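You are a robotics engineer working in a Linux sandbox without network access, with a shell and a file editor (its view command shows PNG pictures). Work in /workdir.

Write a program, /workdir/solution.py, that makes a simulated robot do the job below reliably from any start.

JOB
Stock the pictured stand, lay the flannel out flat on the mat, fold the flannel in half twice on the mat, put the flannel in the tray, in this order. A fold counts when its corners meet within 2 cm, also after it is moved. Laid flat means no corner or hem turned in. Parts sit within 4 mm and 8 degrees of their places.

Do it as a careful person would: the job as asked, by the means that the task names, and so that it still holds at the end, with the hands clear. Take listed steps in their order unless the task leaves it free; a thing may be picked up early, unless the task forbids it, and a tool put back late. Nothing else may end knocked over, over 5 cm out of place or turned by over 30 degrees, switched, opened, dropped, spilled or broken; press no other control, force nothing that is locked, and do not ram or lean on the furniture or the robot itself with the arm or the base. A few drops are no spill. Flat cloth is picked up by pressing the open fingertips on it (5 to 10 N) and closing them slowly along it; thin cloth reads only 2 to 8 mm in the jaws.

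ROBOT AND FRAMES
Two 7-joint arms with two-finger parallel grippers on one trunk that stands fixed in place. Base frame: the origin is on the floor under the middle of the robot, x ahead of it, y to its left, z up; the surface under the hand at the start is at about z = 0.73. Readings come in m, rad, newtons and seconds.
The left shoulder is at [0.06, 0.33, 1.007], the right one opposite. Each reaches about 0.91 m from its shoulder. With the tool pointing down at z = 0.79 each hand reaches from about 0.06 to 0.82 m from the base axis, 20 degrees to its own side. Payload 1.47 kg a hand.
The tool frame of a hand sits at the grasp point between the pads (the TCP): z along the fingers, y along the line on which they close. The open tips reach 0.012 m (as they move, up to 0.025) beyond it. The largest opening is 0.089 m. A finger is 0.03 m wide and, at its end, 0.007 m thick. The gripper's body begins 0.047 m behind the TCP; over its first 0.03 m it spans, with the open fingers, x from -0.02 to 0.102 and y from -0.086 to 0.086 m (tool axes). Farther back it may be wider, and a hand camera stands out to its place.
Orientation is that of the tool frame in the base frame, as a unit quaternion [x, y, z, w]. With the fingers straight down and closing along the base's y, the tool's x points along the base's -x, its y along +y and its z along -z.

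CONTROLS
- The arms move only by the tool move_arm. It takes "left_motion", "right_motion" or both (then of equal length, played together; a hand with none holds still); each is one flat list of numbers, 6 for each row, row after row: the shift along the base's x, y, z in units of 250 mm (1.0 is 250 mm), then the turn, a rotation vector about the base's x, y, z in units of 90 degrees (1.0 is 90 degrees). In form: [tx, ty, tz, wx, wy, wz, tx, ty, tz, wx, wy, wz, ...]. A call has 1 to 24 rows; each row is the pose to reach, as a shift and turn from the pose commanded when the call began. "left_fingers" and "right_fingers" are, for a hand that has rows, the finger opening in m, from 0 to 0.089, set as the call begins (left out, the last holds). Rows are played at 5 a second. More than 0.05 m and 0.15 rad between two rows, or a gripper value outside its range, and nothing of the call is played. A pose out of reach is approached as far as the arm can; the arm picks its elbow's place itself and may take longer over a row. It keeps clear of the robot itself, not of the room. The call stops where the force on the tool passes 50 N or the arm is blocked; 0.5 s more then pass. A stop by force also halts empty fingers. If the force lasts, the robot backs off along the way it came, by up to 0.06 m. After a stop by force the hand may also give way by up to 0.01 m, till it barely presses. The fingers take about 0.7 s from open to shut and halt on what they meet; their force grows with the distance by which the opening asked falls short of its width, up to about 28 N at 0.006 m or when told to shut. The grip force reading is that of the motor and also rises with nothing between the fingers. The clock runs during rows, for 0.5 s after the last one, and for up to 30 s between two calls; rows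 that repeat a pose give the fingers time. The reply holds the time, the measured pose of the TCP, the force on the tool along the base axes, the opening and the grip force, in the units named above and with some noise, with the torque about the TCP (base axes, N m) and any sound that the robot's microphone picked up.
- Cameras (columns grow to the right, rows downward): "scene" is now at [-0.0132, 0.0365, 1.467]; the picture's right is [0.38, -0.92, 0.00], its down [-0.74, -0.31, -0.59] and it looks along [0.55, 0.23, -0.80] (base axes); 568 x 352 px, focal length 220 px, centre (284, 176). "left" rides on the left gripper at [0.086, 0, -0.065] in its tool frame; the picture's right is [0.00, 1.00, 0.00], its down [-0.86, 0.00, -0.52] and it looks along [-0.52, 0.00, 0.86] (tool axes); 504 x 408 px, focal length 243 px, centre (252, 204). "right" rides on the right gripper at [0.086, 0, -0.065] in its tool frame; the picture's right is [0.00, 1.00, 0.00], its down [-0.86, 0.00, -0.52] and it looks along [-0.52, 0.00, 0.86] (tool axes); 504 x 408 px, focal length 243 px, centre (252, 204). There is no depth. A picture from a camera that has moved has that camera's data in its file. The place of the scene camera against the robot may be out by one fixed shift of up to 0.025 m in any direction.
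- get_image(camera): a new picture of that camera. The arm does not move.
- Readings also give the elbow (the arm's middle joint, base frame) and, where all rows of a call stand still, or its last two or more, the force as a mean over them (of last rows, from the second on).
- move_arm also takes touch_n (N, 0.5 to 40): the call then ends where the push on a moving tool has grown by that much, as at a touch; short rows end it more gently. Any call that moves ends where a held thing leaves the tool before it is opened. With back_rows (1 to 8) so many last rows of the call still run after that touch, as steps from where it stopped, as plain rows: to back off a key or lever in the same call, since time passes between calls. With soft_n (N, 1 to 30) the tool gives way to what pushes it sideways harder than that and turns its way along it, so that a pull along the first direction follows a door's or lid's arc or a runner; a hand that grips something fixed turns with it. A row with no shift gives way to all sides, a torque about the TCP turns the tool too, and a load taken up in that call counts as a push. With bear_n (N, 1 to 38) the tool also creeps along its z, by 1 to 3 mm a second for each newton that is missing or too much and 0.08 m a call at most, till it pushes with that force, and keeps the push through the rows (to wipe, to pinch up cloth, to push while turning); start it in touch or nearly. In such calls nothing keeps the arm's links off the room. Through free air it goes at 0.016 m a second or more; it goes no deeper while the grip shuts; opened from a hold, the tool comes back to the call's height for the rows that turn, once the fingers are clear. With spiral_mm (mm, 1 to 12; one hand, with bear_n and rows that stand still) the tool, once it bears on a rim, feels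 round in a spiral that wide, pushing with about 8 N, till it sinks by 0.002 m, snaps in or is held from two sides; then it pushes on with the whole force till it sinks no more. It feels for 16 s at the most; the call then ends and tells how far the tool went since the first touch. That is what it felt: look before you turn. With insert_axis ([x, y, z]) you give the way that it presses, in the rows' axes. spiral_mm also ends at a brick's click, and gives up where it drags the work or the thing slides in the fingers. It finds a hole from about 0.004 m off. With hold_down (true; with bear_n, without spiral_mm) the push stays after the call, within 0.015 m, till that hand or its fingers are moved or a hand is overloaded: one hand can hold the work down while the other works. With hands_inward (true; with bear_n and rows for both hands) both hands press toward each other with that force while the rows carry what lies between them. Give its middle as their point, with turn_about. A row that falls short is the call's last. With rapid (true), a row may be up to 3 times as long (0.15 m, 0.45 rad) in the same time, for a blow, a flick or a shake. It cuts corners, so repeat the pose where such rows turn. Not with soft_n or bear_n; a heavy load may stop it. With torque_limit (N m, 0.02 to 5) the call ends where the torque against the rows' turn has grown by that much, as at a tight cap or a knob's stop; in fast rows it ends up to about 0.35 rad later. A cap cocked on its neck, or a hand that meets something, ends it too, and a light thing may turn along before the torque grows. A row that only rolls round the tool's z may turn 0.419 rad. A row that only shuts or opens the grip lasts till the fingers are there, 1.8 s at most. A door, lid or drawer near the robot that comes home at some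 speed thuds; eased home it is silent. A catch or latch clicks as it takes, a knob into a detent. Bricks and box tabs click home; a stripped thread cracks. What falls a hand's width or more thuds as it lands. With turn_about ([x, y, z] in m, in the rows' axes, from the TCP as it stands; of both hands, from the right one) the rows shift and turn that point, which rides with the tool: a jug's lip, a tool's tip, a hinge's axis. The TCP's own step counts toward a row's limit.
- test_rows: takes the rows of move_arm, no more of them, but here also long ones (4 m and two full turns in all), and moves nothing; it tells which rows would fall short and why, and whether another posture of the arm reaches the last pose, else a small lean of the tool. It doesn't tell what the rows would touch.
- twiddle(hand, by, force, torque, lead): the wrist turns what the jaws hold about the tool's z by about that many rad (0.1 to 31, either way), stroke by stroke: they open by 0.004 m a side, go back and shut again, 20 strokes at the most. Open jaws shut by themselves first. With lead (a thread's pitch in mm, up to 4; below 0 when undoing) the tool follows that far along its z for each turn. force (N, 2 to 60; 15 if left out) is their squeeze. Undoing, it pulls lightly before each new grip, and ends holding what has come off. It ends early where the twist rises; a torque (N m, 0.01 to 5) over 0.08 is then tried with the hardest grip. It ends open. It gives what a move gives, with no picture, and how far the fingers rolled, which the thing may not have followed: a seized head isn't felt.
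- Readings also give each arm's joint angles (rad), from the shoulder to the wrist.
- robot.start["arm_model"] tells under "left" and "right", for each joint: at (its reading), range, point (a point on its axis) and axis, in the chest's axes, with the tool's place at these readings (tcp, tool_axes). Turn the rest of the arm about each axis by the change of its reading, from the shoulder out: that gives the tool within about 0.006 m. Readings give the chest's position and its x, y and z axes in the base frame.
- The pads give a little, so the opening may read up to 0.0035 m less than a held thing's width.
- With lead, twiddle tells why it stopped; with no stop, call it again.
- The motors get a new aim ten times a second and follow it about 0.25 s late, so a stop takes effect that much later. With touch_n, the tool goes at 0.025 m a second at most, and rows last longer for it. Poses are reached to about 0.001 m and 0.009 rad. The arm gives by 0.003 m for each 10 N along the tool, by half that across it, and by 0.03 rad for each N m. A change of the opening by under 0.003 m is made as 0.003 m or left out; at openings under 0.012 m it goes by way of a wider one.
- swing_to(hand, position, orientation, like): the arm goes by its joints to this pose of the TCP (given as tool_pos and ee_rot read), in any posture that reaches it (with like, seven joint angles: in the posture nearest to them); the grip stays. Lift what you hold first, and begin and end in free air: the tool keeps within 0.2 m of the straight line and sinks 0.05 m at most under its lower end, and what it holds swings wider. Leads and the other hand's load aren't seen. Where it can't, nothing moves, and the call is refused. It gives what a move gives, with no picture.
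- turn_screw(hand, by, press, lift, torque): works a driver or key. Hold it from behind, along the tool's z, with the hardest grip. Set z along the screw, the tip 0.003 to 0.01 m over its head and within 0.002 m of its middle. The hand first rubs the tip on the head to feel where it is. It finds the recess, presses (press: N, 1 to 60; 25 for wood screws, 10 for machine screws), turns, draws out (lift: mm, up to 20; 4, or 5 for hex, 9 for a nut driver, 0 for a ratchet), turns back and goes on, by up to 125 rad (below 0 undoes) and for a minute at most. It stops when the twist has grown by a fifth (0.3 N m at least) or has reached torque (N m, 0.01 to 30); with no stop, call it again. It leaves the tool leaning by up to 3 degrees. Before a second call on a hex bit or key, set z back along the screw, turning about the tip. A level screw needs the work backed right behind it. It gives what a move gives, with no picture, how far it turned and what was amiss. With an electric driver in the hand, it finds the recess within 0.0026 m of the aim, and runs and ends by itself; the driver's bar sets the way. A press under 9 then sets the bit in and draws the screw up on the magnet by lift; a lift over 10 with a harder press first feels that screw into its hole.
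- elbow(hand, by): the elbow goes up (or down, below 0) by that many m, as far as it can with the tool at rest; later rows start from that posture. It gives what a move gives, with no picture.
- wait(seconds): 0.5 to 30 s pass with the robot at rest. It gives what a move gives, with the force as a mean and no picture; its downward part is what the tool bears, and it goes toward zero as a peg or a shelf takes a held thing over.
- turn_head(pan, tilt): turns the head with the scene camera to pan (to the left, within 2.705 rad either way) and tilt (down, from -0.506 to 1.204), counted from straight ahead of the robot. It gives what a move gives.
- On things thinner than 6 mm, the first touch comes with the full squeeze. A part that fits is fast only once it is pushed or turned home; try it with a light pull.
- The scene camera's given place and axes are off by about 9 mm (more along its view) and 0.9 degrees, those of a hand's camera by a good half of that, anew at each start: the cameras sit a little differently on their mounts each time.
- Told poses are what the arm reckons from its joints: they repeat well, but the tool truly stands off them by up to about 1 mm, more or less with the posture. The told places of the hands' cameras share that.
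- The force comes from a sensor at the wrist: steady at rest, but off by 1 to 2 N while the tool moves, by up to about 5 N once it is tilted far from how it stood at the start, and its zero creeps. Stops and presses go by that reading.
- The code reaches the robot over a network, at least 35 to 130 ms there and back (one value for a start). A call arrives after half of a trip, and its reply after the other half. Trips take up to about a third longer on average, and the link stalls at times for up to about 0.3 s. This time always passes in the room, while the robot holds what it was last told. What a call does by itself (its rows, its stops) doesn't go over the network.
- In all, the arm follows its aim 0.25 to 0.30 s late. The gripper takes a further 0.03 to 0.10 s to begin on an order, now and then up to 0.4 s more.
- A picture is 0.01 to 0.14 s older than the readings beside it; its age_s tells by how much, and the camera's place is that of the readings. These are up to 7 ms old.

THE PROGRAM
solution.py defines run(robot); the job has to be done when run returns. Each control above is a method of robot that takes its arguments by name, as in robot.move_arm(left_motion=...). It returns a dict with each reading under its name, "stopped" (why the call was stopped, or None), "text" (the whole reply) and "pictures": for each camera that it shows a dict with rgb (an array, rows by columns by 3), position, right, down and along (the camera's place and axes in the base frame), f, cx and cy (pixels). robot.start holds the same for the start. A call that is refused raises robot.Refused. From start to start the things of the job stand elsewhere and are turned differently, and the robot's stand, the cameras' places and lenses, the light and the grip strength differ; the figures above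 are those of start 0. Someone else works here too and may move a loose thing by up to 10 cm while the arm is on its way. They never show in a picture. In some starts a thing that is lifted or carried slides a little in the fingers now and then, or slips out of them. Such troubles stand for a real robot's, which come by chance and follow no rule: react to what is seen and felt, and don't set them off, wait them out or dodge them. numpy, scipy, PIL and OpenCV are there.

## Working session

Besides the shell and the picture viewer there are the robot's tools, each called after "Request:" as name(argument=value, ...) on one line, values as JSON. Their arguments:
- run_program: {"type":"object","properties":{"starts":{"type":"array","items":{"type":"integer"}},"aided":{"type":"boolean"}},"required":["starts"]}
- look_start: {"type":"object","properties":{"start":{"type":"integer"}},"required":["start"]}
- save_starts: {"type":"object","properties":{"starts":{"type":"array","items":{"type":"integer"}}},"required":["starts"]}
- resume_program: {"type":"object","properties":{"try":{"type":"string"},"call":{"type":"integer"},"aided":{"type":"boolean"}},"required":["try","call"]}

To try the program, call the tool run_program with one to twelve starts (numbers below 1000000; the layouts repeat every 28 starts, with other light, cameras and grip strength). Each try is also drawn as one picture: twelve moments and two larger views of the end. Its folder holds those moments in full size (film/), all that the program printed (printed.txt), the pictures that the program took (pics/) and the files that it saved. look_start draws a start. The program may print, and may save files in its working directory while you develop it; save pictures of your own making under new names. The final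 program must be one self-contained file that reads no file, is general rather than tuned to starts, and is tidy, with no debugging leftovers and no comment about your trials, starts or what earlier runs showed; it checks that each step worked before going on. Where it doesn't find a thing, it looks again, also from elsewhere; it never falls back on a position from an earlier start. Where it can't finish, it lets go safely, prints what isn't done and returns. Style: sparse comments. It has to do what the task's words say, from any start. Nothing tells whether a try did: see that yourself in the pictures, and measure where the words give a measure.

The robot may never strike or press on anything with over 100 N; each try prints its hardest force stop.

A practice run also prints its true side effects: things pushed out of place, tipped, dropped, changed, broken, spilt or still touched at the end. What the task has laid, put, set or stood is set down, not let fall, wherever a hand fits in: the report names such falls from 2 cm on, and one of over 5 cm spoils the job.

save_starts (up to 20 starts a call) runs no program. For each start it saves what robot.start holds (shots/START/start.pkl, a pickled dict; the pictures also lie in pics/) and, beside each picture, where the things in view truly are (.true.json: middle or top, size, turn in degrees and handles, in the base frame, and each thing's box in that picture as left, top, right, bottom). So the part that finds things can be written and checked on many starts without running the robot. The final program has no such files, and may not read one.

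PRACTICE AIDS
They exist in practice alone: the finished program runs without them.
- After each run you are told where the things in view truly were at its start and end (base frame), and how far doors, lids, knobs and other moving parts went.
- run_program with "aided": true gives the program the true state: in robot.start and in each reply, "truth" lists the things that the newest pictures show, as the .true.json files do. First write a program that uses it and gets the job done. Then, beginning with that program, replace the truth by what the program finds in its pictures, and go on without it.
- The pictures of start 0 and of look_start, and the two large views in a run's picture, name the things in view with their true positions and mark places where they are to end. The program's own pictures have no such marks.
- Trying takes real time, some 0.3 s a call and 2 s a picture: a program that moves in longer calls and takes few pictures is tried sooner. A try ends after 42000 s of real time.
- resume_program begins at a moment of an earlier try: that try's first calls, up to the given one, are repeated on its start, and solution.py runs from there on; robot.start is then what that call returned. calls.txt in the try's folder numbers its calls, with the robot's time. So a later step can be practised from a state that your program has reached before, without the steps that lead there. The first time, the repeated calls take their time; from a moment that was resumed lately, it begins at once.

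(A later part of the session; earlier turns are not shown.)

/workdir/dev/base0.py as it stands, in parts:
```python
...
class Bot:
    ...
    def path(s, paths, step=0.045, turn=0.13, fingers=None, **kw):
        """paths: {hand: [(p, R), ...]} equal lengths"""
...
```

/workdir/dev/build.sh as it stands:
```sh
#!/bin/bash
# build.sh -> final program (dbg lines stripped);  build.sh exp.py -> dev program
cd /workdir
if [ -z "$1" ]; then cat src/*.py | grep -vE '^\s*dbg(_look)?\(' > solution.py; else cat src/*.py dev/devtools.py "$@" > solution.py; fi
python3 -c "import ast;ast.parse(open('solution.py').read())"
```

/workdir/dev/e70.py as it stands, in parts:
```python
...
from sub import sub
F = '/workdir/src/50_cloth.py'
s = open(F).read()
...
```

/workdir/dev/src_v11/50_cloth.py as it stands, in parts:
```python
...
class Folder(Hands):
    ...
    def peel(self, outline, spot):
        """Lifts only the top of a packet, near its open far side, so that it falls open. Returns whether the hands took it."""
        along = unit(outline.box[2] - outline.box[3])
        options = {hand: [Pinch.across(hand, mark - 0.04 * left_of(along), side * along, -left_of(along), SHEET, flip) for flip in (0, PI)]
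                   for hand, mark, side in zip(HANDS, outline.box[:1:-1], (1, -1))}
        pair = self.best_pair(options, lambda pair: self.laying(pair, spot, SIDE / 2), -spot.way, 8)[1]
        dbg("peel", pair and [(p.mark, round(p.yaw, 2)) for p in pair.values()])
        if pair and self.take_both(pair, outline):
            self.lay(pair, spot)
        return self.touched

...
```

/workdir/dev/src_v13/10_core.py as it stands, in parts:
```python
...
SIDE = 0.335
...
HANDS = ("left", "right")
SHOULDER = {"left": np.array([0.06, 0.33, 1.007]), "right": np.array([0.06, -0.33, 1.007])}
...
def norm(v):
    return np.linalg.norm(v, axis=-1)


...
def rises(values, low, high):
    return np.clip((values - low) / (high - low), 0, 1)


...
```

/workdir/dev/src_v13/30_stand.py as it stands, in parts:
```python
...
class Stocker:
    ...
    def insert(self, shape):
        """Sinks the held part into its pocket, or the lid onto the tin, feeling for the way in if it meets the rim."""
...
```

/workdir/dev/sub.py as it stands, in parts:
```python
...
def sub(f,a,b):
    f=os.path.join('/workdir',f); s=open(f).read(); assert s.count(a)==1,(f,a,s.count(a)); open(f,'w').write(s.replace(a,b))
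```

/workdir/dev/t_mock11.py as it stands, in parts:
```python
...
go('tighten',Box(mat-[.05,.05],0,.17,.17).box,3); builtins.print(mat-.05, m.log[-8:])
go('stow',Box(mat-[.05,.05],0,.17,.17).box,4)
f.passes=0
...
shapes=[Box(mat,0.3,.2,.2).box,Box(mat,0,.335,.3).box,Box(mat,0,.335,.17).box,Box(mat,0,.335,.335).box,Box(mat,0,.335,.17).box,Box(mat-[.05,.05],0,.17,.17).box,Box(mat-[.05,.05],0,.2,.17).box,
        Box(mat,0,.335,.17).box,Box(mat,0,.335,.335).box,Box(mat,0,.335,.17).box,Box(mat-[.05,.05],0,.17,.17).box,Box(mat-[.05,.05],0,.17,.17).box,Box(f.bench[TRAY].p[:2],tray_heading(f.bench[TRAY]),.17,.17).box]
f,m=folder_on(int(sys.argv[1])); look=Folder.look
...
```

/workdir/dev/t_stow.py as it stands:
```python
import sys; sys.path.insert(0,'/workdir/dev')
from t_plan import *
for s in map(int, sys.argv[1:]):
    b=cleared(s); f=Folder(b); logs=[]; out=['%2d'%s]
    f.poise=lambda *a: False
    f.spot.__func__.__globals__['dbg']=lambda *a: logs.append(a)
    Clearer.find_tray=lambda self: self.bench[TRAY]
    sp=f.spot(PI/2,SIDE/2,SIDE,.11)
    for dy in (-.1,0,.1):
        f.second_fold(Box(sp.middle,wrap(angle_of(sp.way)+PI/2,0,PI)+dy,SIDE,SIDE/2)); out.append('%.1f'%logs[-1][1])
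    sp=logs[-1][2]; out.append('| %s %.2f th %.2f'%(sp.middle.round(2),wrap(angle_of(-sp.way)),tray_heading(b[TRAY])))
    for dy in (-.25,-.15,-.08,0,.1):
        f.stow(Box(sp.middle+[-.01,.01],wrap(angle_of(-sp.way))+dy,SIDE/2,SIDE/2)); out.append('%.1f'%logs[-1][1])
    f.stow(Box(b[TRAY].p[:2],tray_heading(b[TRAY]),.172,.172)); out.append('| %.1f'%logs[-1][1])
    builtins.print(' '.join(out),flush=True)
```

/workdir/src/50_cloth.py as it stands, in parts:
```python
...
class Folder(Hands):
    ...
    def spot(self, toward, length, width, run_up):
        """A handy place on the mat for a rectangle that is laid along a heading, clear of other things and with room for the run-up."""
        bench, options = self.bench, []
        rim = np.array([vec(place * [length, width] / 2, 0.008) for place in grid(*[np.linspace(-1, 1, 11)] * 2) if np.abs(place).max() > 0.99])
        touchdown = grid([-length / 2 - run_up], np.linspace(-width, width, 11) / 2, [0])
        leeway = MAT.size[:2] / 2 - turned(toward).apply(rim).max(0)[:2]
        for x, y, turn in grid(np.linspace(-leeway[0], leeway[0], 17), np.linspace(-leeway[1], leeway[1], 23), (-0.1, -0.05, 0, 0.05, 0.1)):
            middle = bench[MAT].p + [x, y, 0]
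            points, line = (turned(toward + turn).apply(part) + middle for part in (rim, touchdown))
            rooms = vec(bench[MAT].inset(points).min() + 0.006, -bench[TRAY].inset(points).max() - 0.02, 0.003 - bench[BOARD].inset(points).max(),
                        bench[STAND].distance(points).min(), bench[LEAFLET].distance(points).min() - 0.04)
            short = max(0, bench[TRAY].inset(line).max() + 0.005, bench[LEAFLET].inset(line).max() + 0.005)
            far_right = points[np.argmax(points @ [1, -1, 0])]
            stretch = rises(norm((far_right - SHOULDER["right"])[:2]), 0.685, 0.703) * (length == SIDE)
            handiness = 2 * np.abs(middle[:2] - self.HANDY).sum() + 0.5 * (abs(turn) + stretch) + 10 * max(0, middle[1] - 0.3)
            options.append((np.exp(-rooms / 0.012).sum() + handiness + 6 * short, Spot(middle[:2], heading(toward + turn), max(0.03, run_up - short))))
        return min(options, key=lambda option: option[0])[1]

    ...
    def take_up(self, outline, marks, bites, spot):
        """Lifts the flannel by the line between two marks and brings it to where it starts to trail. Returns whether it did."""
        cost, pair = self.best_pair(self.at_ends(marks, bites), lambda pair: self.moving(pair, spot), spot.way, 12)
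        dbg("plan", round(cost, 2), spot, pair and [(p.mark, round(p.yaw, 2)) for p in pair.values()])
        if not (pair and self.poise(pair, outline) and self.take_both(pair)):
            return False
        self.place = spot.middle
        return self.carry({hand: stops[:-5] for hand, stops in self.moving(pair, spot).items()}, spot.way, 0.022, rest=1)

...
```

```bash
cd /workdir && cat > /tmp/e2.py <<'EOF'
import sys; sys.path.insert(0,'/workdir/dev')
from sub import sub
F='src/50_cloth.py'
sub(F,'''            far_right = points[np.argmax(points @ [1, -1, 0])]
            stretch = rises(norm((far_right - SHOULDER["right"])[:2]), 0.685, 0.703) * (length == SIDE)
''','''            reach = {hand: norm((points - SHOULDER[hand])[:, :2]) for hand in HANDS}
            far_right = np.argmax(points @ [1, -1, 0])
            stretch = rises(reach["right"][far_right], 0.685, 0.703) * (length == SIDE) + rises(-reach["left"].min(), -0.255, -0.225) * (width < SIDE)
''')
sub(F,'''spot.way, 12)''','''spot.way, 8)''')
EOF
python3 /tmp/e2.py; printf "7 11 14\n19 8 27\n" | xargs -P 2 -L1 python3 dev/t_stow.py | sort -n
sed -e "/^go('tighten'/d" -e "s/,Box(mat-\[.05,.05\],0,.17,.17).box,Box(f.bench/,Box(f.bench/" -e "s/0,.17,.17).box,4)/0,.17,.17).box,4)/" dev/t_mock11.py > dev/t_mock12.py; python3 dev/t_mock12.py 3 exp_c12.py
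```

```text
 7 0.1 0.1 0.1 | [0.41 0.21] 0.08 th 0.11 0.5 0.0 0.0 0.0 0.0 | 0.8
 8 0.1 0.1 0.1 | [0.41 0.2 ] 0.08 th -0.16 0.5 0.0 0.0 0.0 0.0 | 0.8
11 0.1 0.1 0.1 | [0.41 0.25] 0.08 th 0.02 0.5 0.0 0.0 0.0 0.0 | 0.8
14 0.1 0.1 0.1 | [0.41 0.23] 0.08 th -0.02 0.5 0.0 0.0 0.0 0.0 | 0.8
19 0.3 0.3 0.3 | [0.41 0.3 ] 0.08 th 0.02 0.5 0.2 0.0 0.0 0.0 | 0.8
27 0.0 0.0 0.0 | [0.39 0.18] 0.03 th -0.02 0.5 0.2 0.0 0.0 0.0 | 0.8
outline 1.003 uneven 1.4 [0.3336 0.336 ]  fill 1.004 True
flat 1.4 0.1 [1. 2. 2. 1.]
curl 1.1 
curl 0.4 
STEP lay the flannel out flat -> 1 t
flat u1.4/s0.1/b2,2 c1.1 c0.4  A12 x5,0,-3,5 y-2,0,-5,-2 z-728,-720,-720,-728 >1 t
    is_flat True 12 s, 0.2 cpu
outline 0.992 uneven 5.0 [0.33  0.336]  fill 1.004 True
spot [-0.0328  0.0095] Spot(middle=array([0.4172, 0.2045]), way=array([-1.,  0.]), run_up=np.float64(0.04473975713845265)) False
choose -0.59 [('right', array([0.282 , 0.0294]), np.float64(-3.14), np.True_, ''), ('left', array([0.618 , 0.0294]), np.float64(-6.28), np.True_, '')]
near right [-0.6846  1.2   ] 
  aloft right 5.9
  aloft right 2.7
  shut [0.0042]
pinch True ['right'] [0.0042]
near left [0.6767 1.2   ] 
  aloft left 5.9
  aloft left 2.7
  shut [0.0042]
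pinch True ['left'] [0.0042]
stretched 0.304 0.319 0.0042 0.0042
STEP lay the flannel out flat -> 1 t
flat -0. g4.2 g4.2  A12 x5,0,-3,5 y-2,0,-5,-2 z-728,-720,-720,-728 >1 t
    spread True 66 s, 0.9 cpu
outline 1.003 uneven 1.4 [0.3336 0.336 ]  fill 1.004 True
plan 1.12 Spot(middle=array([0.4172, 0.1702]), way=array([0., 1.]), run_up=np.float64(0.10843134258643584)) [(array([0.45  , 0.3618]), np.float64(-1.57)), (array([0.45  , 0.0282]), np.float64(-1.57))]
unmoved [(np.int64(79), np.int64(79)), (np.int64(163), np.int64(163)), (np.int64(79), np.int64(79)), (np.int64(166), np.int64(166))]
  shut [0.0042, 0.0042]
pinch True ['left', 'right'] [0.0042, 0.0042]
STEP fold the flannel once -> 1 t
fold1 g4.2,4.2 hang917,910,910,917 334,336 f.004 A12 x5,0,-3,5 y-2,0,-5,-2 z-728,-720,-720,-728 >1 t
    first_fold True 33 s, 3.1 cpu
outline 0.510 uneven 165.8 [0.1692 0.336 ]  fill 1.007 True
plan 0.01 Spot(middle=array([0.3926, 0.1596]), way=array([-0.9968, -0.0799]), run_up=0.11) [(array([0.45  , 0.2802]), np.float64(-1.57)), (array([0.45 , 0.111]), np.float64(-4.71))]
unmoved [(np.int64(73), np.int64(73)), (np.int64(164), np.int64(164)), (np.int64(73), np.int64(73)), (np.int64(162), np.int64(162))]
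  shut [0.0042]
pinch True ['left'] [0.0042]
pinch True ['right'] [0.0042]
STEP fold the flannel again -> 1 t
fold2 g4.2 g4.2 hang911,903,903,911 169,336 f.007 A12 x5,0,-3,5 y-2,0,-5,-2 z-728,-720,-720,-728 >1 t
    second_fold True 47 s, 0.5 cpu
outline 0.259 uneven 248.1 [0.1692 0.1704]  fill 1.010 True
plan 0.0 Spot(middle=array([ 0.378 , -0.1498]), way=array([-0.9985,  0.0547]), run_up=0.08) [(array([0.3152, 0.2302]), np.float64(-1.57)), (array([0.315, 0.061]), np.float64(-4.71))]
unmoved [(np.int64(85), np.int64(85)), (np.int64(84), np.int64(84)), (np.int64(85), np.int64(85)), (np.int64(83), np.int64(83))]
  shut [0.0042, 0.0042]
pinch True ['left', 'right'] [0.0042, 0.0042]
tray from above 0.4777359571739642 
STEP put the flannel in the tray -> 1 t
stow g4.2,4.2 hang917,910,910,917 169,170 f.010 A12 x5,0,-3,5 y-2,0,-5,-2 z-728,-720,-720,-728 >1 t
    stow True 37 s, 0.5 cpu
outline 0.259 uneven 248.1 [0.1692 0.1704]  fill 1.010 True
spot [-0.0328  0.0095] Spot(middle=array([0.4172, 0.2045]), way=array([-1.,  0.]), run_up=np.float64(0.04473975713845265)) True
choose -0.63 [('left', array([0.4847, 0.2302]), np.float64(-1.57), False, ''), ('right', array([0.4854, 0.061 ]), np.float64(-4.69), False, '')]
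near left [-0.1377 -0.    ] 
  shut [0.0042]
pinch True ['left'] [0.0042]
near right [-1.2    -0.6763] 
  shut [0.0042]
pinch True ['right'] [0.0042]
stretched 0.14638399152538495 0.319 0.0042 0.0042
STEP lay the flannel out flat -> 1 t
flat TOP -0. g4.2 g4.2  A12 x5,0,-3,5 y-2,0,-5,-2 z-728,-720,-720,-728 >1 t
    spread True 52 s, 0.6 cpu
outline 0.256 uneven 249.3 [0.1702 0.17  ]  fill 0.993 True
spot [-0.0328  0.0095] Spot(middle=array([0.4172, 0.2045]), way=array([-1.,  0.]), run_up=np.float64(0.04473975713845265)) True
choose 2.37 [('right', array([ 0.4521, -0.2374]), np.float64(-4.74), False, ''), ('left', array([ 0.4606, -0.0695]), np.float64(-1.62), False, '')]
near right [-1.2947 -3.6776] 
  shut [0.0042]
pinch True ['right'] [0.0042]
near left [-0.4507  2.9545] 
  shut [0.0042]
pinch True ['left'] [0.0042]
stretched 0.1514651634976482 0.319 0.0042 0.0042
STEP lay the flannel out flat -> 1 t
flat TOP 2.3 g4.2 g4.2  A12 x5,0,-3,5 y-2,0,-5,-2 z-728,-720,-720,-728 >1 t
    spread True 55 s, 0.6 cpu
outline 0.510 uneven 165.8 [0.1692 0.336 ]  fill 1.007 True
spot [-0.0328  0.0095] Spot(middle=array([0.4172, 0.2045]), way=array([-1.,  0.]), run_up=np.float64(0.04473975713845265)) True
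choose 1.93 [('right', array([0.2825, 0.111 ]), np.float64(-3.14), False, ''), ('left', array([0.6175, 0.111 ]), np.float64(-6.28), False, '')]
near right [2.4 0. ] 
  shut [0.0042]
pinch True ['right'] [0.0042]
near left [-2.4  0. ] 
  shut [0.0042]
pinch True ['left'] [0.0042]
stretched 0.304 0.319 0.0042 0.0042
STEP lay the flannel out flat -> 1 t
flat TOP 1.9 g4.2 g4.2  A12 x5,0,-3,5 y-2,0,-5,-2 z-728,-720,-720,-728 >1 t
    spread True 54 s, 0.8 cpu
--- loop
outline 0.361 uneven 214.2 [0.201  0.2013]  fill 1.000 True
spot [-0.0328  0.0095] Spot(middle=array([0.4172, 0.2045]), way=array([-1.,  0.]), run_up=np.float64(0.04473975713845265)) False
choose 2.33 [('left', array([0.3251, 0.2609]), np.float64(-1.27), np.True_, ''), ('right', array([0.3841, 0.0699]), np.float64(-4.41), np.True_, '')]
near left [ 0.3971 -0.7985] 
  aloft left 5.9
  aloft left 2.7
  shut [0.0042]
pinch True ['left'] [0.0042]
near right [-0.1445  1.0685] 
  aloft right 5.9
  aloft right 2.7
  shut [0.0042]
pinch True ['right'] [0.0042]
stretched 0.1739373611706731 0.319 0.0042 0.0042
outline 0.902 uneven 35.0 [0.3   0.336]  fill 1.004 True
flat 35.0 0.0 [1. 2. 2. 0.]
STEP lay the flannel out flat -> 0 t=76
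flat 2.3 g4.2 g4.2 u35.0/s0.0/b2,2  A12 x5,0,-3,5 y-2,0,-5,-2 z-728,-720,-720,-728 >0 t=76
spot [-0.0328  0.0095] Spot(middle=array([0.4172, 0.2045]), way=array([-1.,  0.]), run_up=np.float64(0.04473975713845265)) False
choose 0.85 [('right', array([0.2821, 0.045 ]), np.float64(-3.14), np.True_, ''), ('left', array([0.6179, 0.045 ]), np.float64(-6.28), np.True_, '')]
near right [-0.512   0.4085] 
  aloft right 5.9
  aloft right 2.7
  shut [0.0042]
pinch True ['right'] [0.0042]
near left [0.3466 0.5141] 
  aloft left 5.9
  aloft left 2.7
  shut [0.0042]
pinch True ['left'] [0.0042]
stretched 0.304 0.319 0.0042 0.0042
outline 0.510 uneven 165.8 [0.1692 0.336 ]  fill 1.007 True
flat 165.8 0.0 [1. 1. 1. 1.]
STEP lay the flannel out flat -> 0 t=152
flat 0.8 g4.2 g4.2 u165.8/s0.0/b1,1  A12 x5,0,-3,5 y-2,0,-5,-2 z-728,-720,-720,-728 >0 t=152
spot [-0.0328  0.0095] Spot(middle=array([0.4172, 0.2045]), way=array([-1.,  0.]), run_up=np.float64(0.04473975713845265)) False
choose 1.65 [('right', array([0.2825, 0.111 ]), np.float64(-3.14), np.True_, ''), ('left', array([0.6175, 0.111 ]), np.float64(-6.28), np.True_, '')]
near right [ 0.2482 -0.6713] 
  aloft right 5.9
  aloft right 2.7
  shut [0.0042]
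pinch True ['right'] [0.0042]
near left [-0.1082 -0.8507] 
  aloft left 5.9
  aloft left 2.7
  shut [0.0042]
pinch True ['left'] [0.0042]
stretched 0.304 0.319 0.0042 0.0042
outline 1.003 uneven 1.4 [0.3336 0.336 ]  fill 1.004 True
flat 1.4 0.1 [1. 2. 2. 1.]
curl 1.1 
curl 0.4 
STEP lay the flannel out flat -> 1 t=240
flat 1.6 g4.2 g4.2 u1.4/s0.1/b2,2 c1.1 c0.4  A12 x5,0,-3,5 y-2,0,-5,-2 z-728,-720,-720,-728 >1 t=240
plan 1.12 Spot(middle=array([0.4172, 0.1702]), way=array([0., 1.]), run_up=np.float64(0.10843134258643584)) [(array([0.45  , 0.3618]), np.float64(-1.57)), (array([0.45  , 0.0282]), np.float64(-1.57))]
unmoved [(np.int64(79), np.int64(79)), (np.int64(163), np.int64(163)), (np.int64(79), np.int64(79)), (np.int64(166), np.int64(166))]
  shut [0.0042, 0.0042]
pinch True ['left', 'right'] [0.0042, 0.0042]
outline 0.504 uneven 167.0 [0.168  0.3336]  fill 1.009 True
STEP fold the flannel once -> 2 t=285
fold1 g4.2,4.2 hang917,910,910,917 168,334 f.009 A12 x5,0,-3,5 y-2,0,-5,-2 z-728,-720,-720,-728 >2 t=285
plan 0.01 Spot(middle=array([0.3926, 0.1596]), way=array([-0.9968, -0.0799]), run_up=0.11) [(array([0.45 , 0.279]), np.float64(-1.57)), (array([0.45 , 0.111]), np.float64(-4.71))]
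unmoved [(np.int64(70), np.int64(70)), (np.int64(162), np.int64(162)), (np.int64(71), np.int64(71)), (np.int64(160), np.int64(160))]
  shut [0.0042]
pinch True ['left'] [0.0042]
pinch True ['right'] [0.0042]
outline 0.251 uneven 251.0 [0.1668 0.1678]  fill 1.006 True
STEP fold the flannel again -> 3 t=341
fold2 g4.2 g4.2 hang911,903,903,911 167,168 f.006 A12 x5,0,-3,5 y-2,0,-5,-2 z-728,-720,-720,-728 >3 t=341
plan 0.0 Spot(middle=array([ 0.378 , -0.1498]), way=array([-0.9985,  0.0547]), run_up=0.08) [(array([0.3168, 0.229 ]), np.float64(-1.57)), (array([0.3167, 0.0622]), np.float64(-4.71))]
unmoved [(np.int64(84), np.int64(84)), (np.int64(82), np.int64(82)), (np.int64(85), np.int64(85)), (np.int64(82), np.int64(82))]
  shut [0.0042, 0.0042]
pinch True ['left', 'right'] [0.0042, 0.0042]
tray from above 0.4831962393928232 
outline 0.296 uneven 235.9 [0.1668 0.1968]  fill 1.011 True
tray at last 0.0  -0.2671224861406191
STEP put the flannel in the tray -> 0 t=387
stow g4.2,4.2 hang917,910,910,917 167,197 f.011 A12 x5,0,-3,5 y-2,0,-5,-2 z-728,-720,-720,-728 >0 t=387
spot [-0.0328  0.0095] Spot(middle=array([0.4172, 0.2045]), way=array([-1.,  0.]), run_up=np.float64(0.04473975713845265)) True
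choose -0.60 [('left', array([0.4981, 0.229 ]), np.float64(-1.56), False, ''), ('right', array([0.4979, 0.0622]), np.float64(-4.73), False, '')]
near left [1.2    2.7719] 
  shut [0.0042]
pinch True ['left'] [0.0042]
near right [ 1.2    -2.7535] 
  shut [0.0042]
pinch True ['right'] [0.0042]
stretched 0.16780064389378815 0.319 0.0042 0.0042
outline 0.510 uneven 165.8 [0.1692 0.336 ]  fill 1.007 True
flat 165.8 0.0 [1. 1. 1. 1.]
STEP lay the flannel out flat -> 0 t=450
flat TOP -0. g4.2 g4.2 u165.8/s0.0/b1,1  A12 x5,0,-3,5 y-2,0,-5,-2 z-728,-720,-720,-728 >0 t=450
spot [-0.0328  0.0095] Spot(middle=array([0.4172, 0.2045]), way=array([-1.,  0.]), run_up=np.float64(0.04473975713845265)) True
choose 1.93 [('right', array([0.2825, 0.111 ]), np.float64(-3.14), False, ''), ('left', array([0.6175, 0.111 ]), np.float64(-6.28), False, '')]
near right [2.4 0. ] 
  shut [0.0042]
pinch True ['right'] [0.0042]
near left [-2.4  0. ] 
  shut [0.0042]
pinch True ['left'] [0.0042]
stretched 0.304 0.319 0.0042 0.0042
outline 1.003 uneven 1.4 [0.3336 0.336 ]  fill 1.004 True
flat 1.4 0.1 [1. 2. 2. 1.]
curl 1.1 
curl 0.4 
STEP lay the flannel out flat -> 1 t=525
flat TOP 1.9 g4.2 g4.2 u1.4/s0.1/b2,2 c1.1 c0.4  A12 x5,0,-3,5 y-2,0,-5,-2 z-728,-720,-720,-728 >1 t=525
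plan 1.12 Spot(middle=array([0.4172, 0.1702]), way=array([0., 1.]), run_up=np.float64(0.10843134258643584)) [(array([0.45  , 0.3618]), np.float64(-1.57)), (array([0.45  , 0.0282]), np.float64(-1.57))]
unmoved [(np.int64(79), np.int64(79)), (np.int64(163), np.int64(163)), (np.int64(79), np.int64(79)), (np.int64(166), np.int64(166))]
  shut [0.0042, 0.0042]
pinch True ['left', 'right'] [0.0042, 0.0042]
outline 0.504 uneven 167.0 [0.168  0.3336]  fill 1.009 True
STEP fold the flannel once -> 2 t=570
fold1 g4.2,4.2 hang917,910,910,917 168,334 f.009 A12 x5,0,-3,5 y-2,0,-5,-2 z-728,-720,-720,-728 >2 t=570
plan 0.01 Spot(middle=array([0.3926, 0.1596]), way=array([-0.9968, -0.0799]), run_up=0.11) [(array([0.45 , 0.279]), np.float64(-1.57)), (array([0.45 , 0.111]), np.float64(-4.71))]
unmoved [(np.int64(70), np.int64(70)), (np.int64(162), np.int64(162)), (np.int64(71), np.int64(71)), (np.int64(160), np.int64(160))]
  shut [0.0042]
pinch True ['left'] [0.0042]
pinch True ['right'] [0.0042]
outline 0.251 uneven 251.0 [0.1668 0.1678]  fill 1.006 True
STEP fold the flannel again -> 3 t=626
fold2 g4.2 g4.2 hang911,903,903,911 167,168 f.006 A12 x5,0,-3,5 y-2,0,-5,-2 z-728,-720,-720,-728 >3 t=626
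plan 0.0 Spot(middle=array([ 0.378 , -0.1498]), way=array([-0.9985,  0.0547]), run_up=0.08) [(array([0.3168, 0.229 ]), np.float64(-1.57)), (array([0.3167, 0.0622]), np.float64(-4.71))]
unmoved [(np.int64(84), np.int64(84)), (np.int64(82), np.int64(82)), (np.int64(85), np.int64(85)), (np.int64(82), np.int64(82))]
  shut [0.0042, 0.0042]
pinch True ['left', 'right'] [0.0042, 0.0042]
tray from above 0.4831962393928232 
outline 0.244 uneven 253.1 [0.1661 0.1657]  fill 0.996 True
tray at last 0.0  0.03349944518707133
STEP put the flannel in the tray -> 3 t=674
stow g4.2,4.2 hang917,910,910,917 166,166 f.996 A12 x5,0,-3,5 y-2,0,-5,-2 z-728,-720,-720,-728 >3 t=674
plan 0.0 Spot(middle=array([ 0.378 , -0.1498]), way=array([-0.9985,  0.0547]), run_up=0.08) [(array([ 0.2946, -0.0618]), np.float64(-1.63)), (array([ 0.2853, -0.2256]), np.float64(-4.77))]
unmoved [(np.int64(82), np.int64(82)), (np.int64(81), np.int64(80)), (np.int64(82), np.int64(82)), (np.int64(81), np.int64(30))]
shapes used up
```

```bash
cd /workdir && dev/build.sh dev/exp_c12.py && cp -r src dev/src_v14
```

```text
(no output)
```

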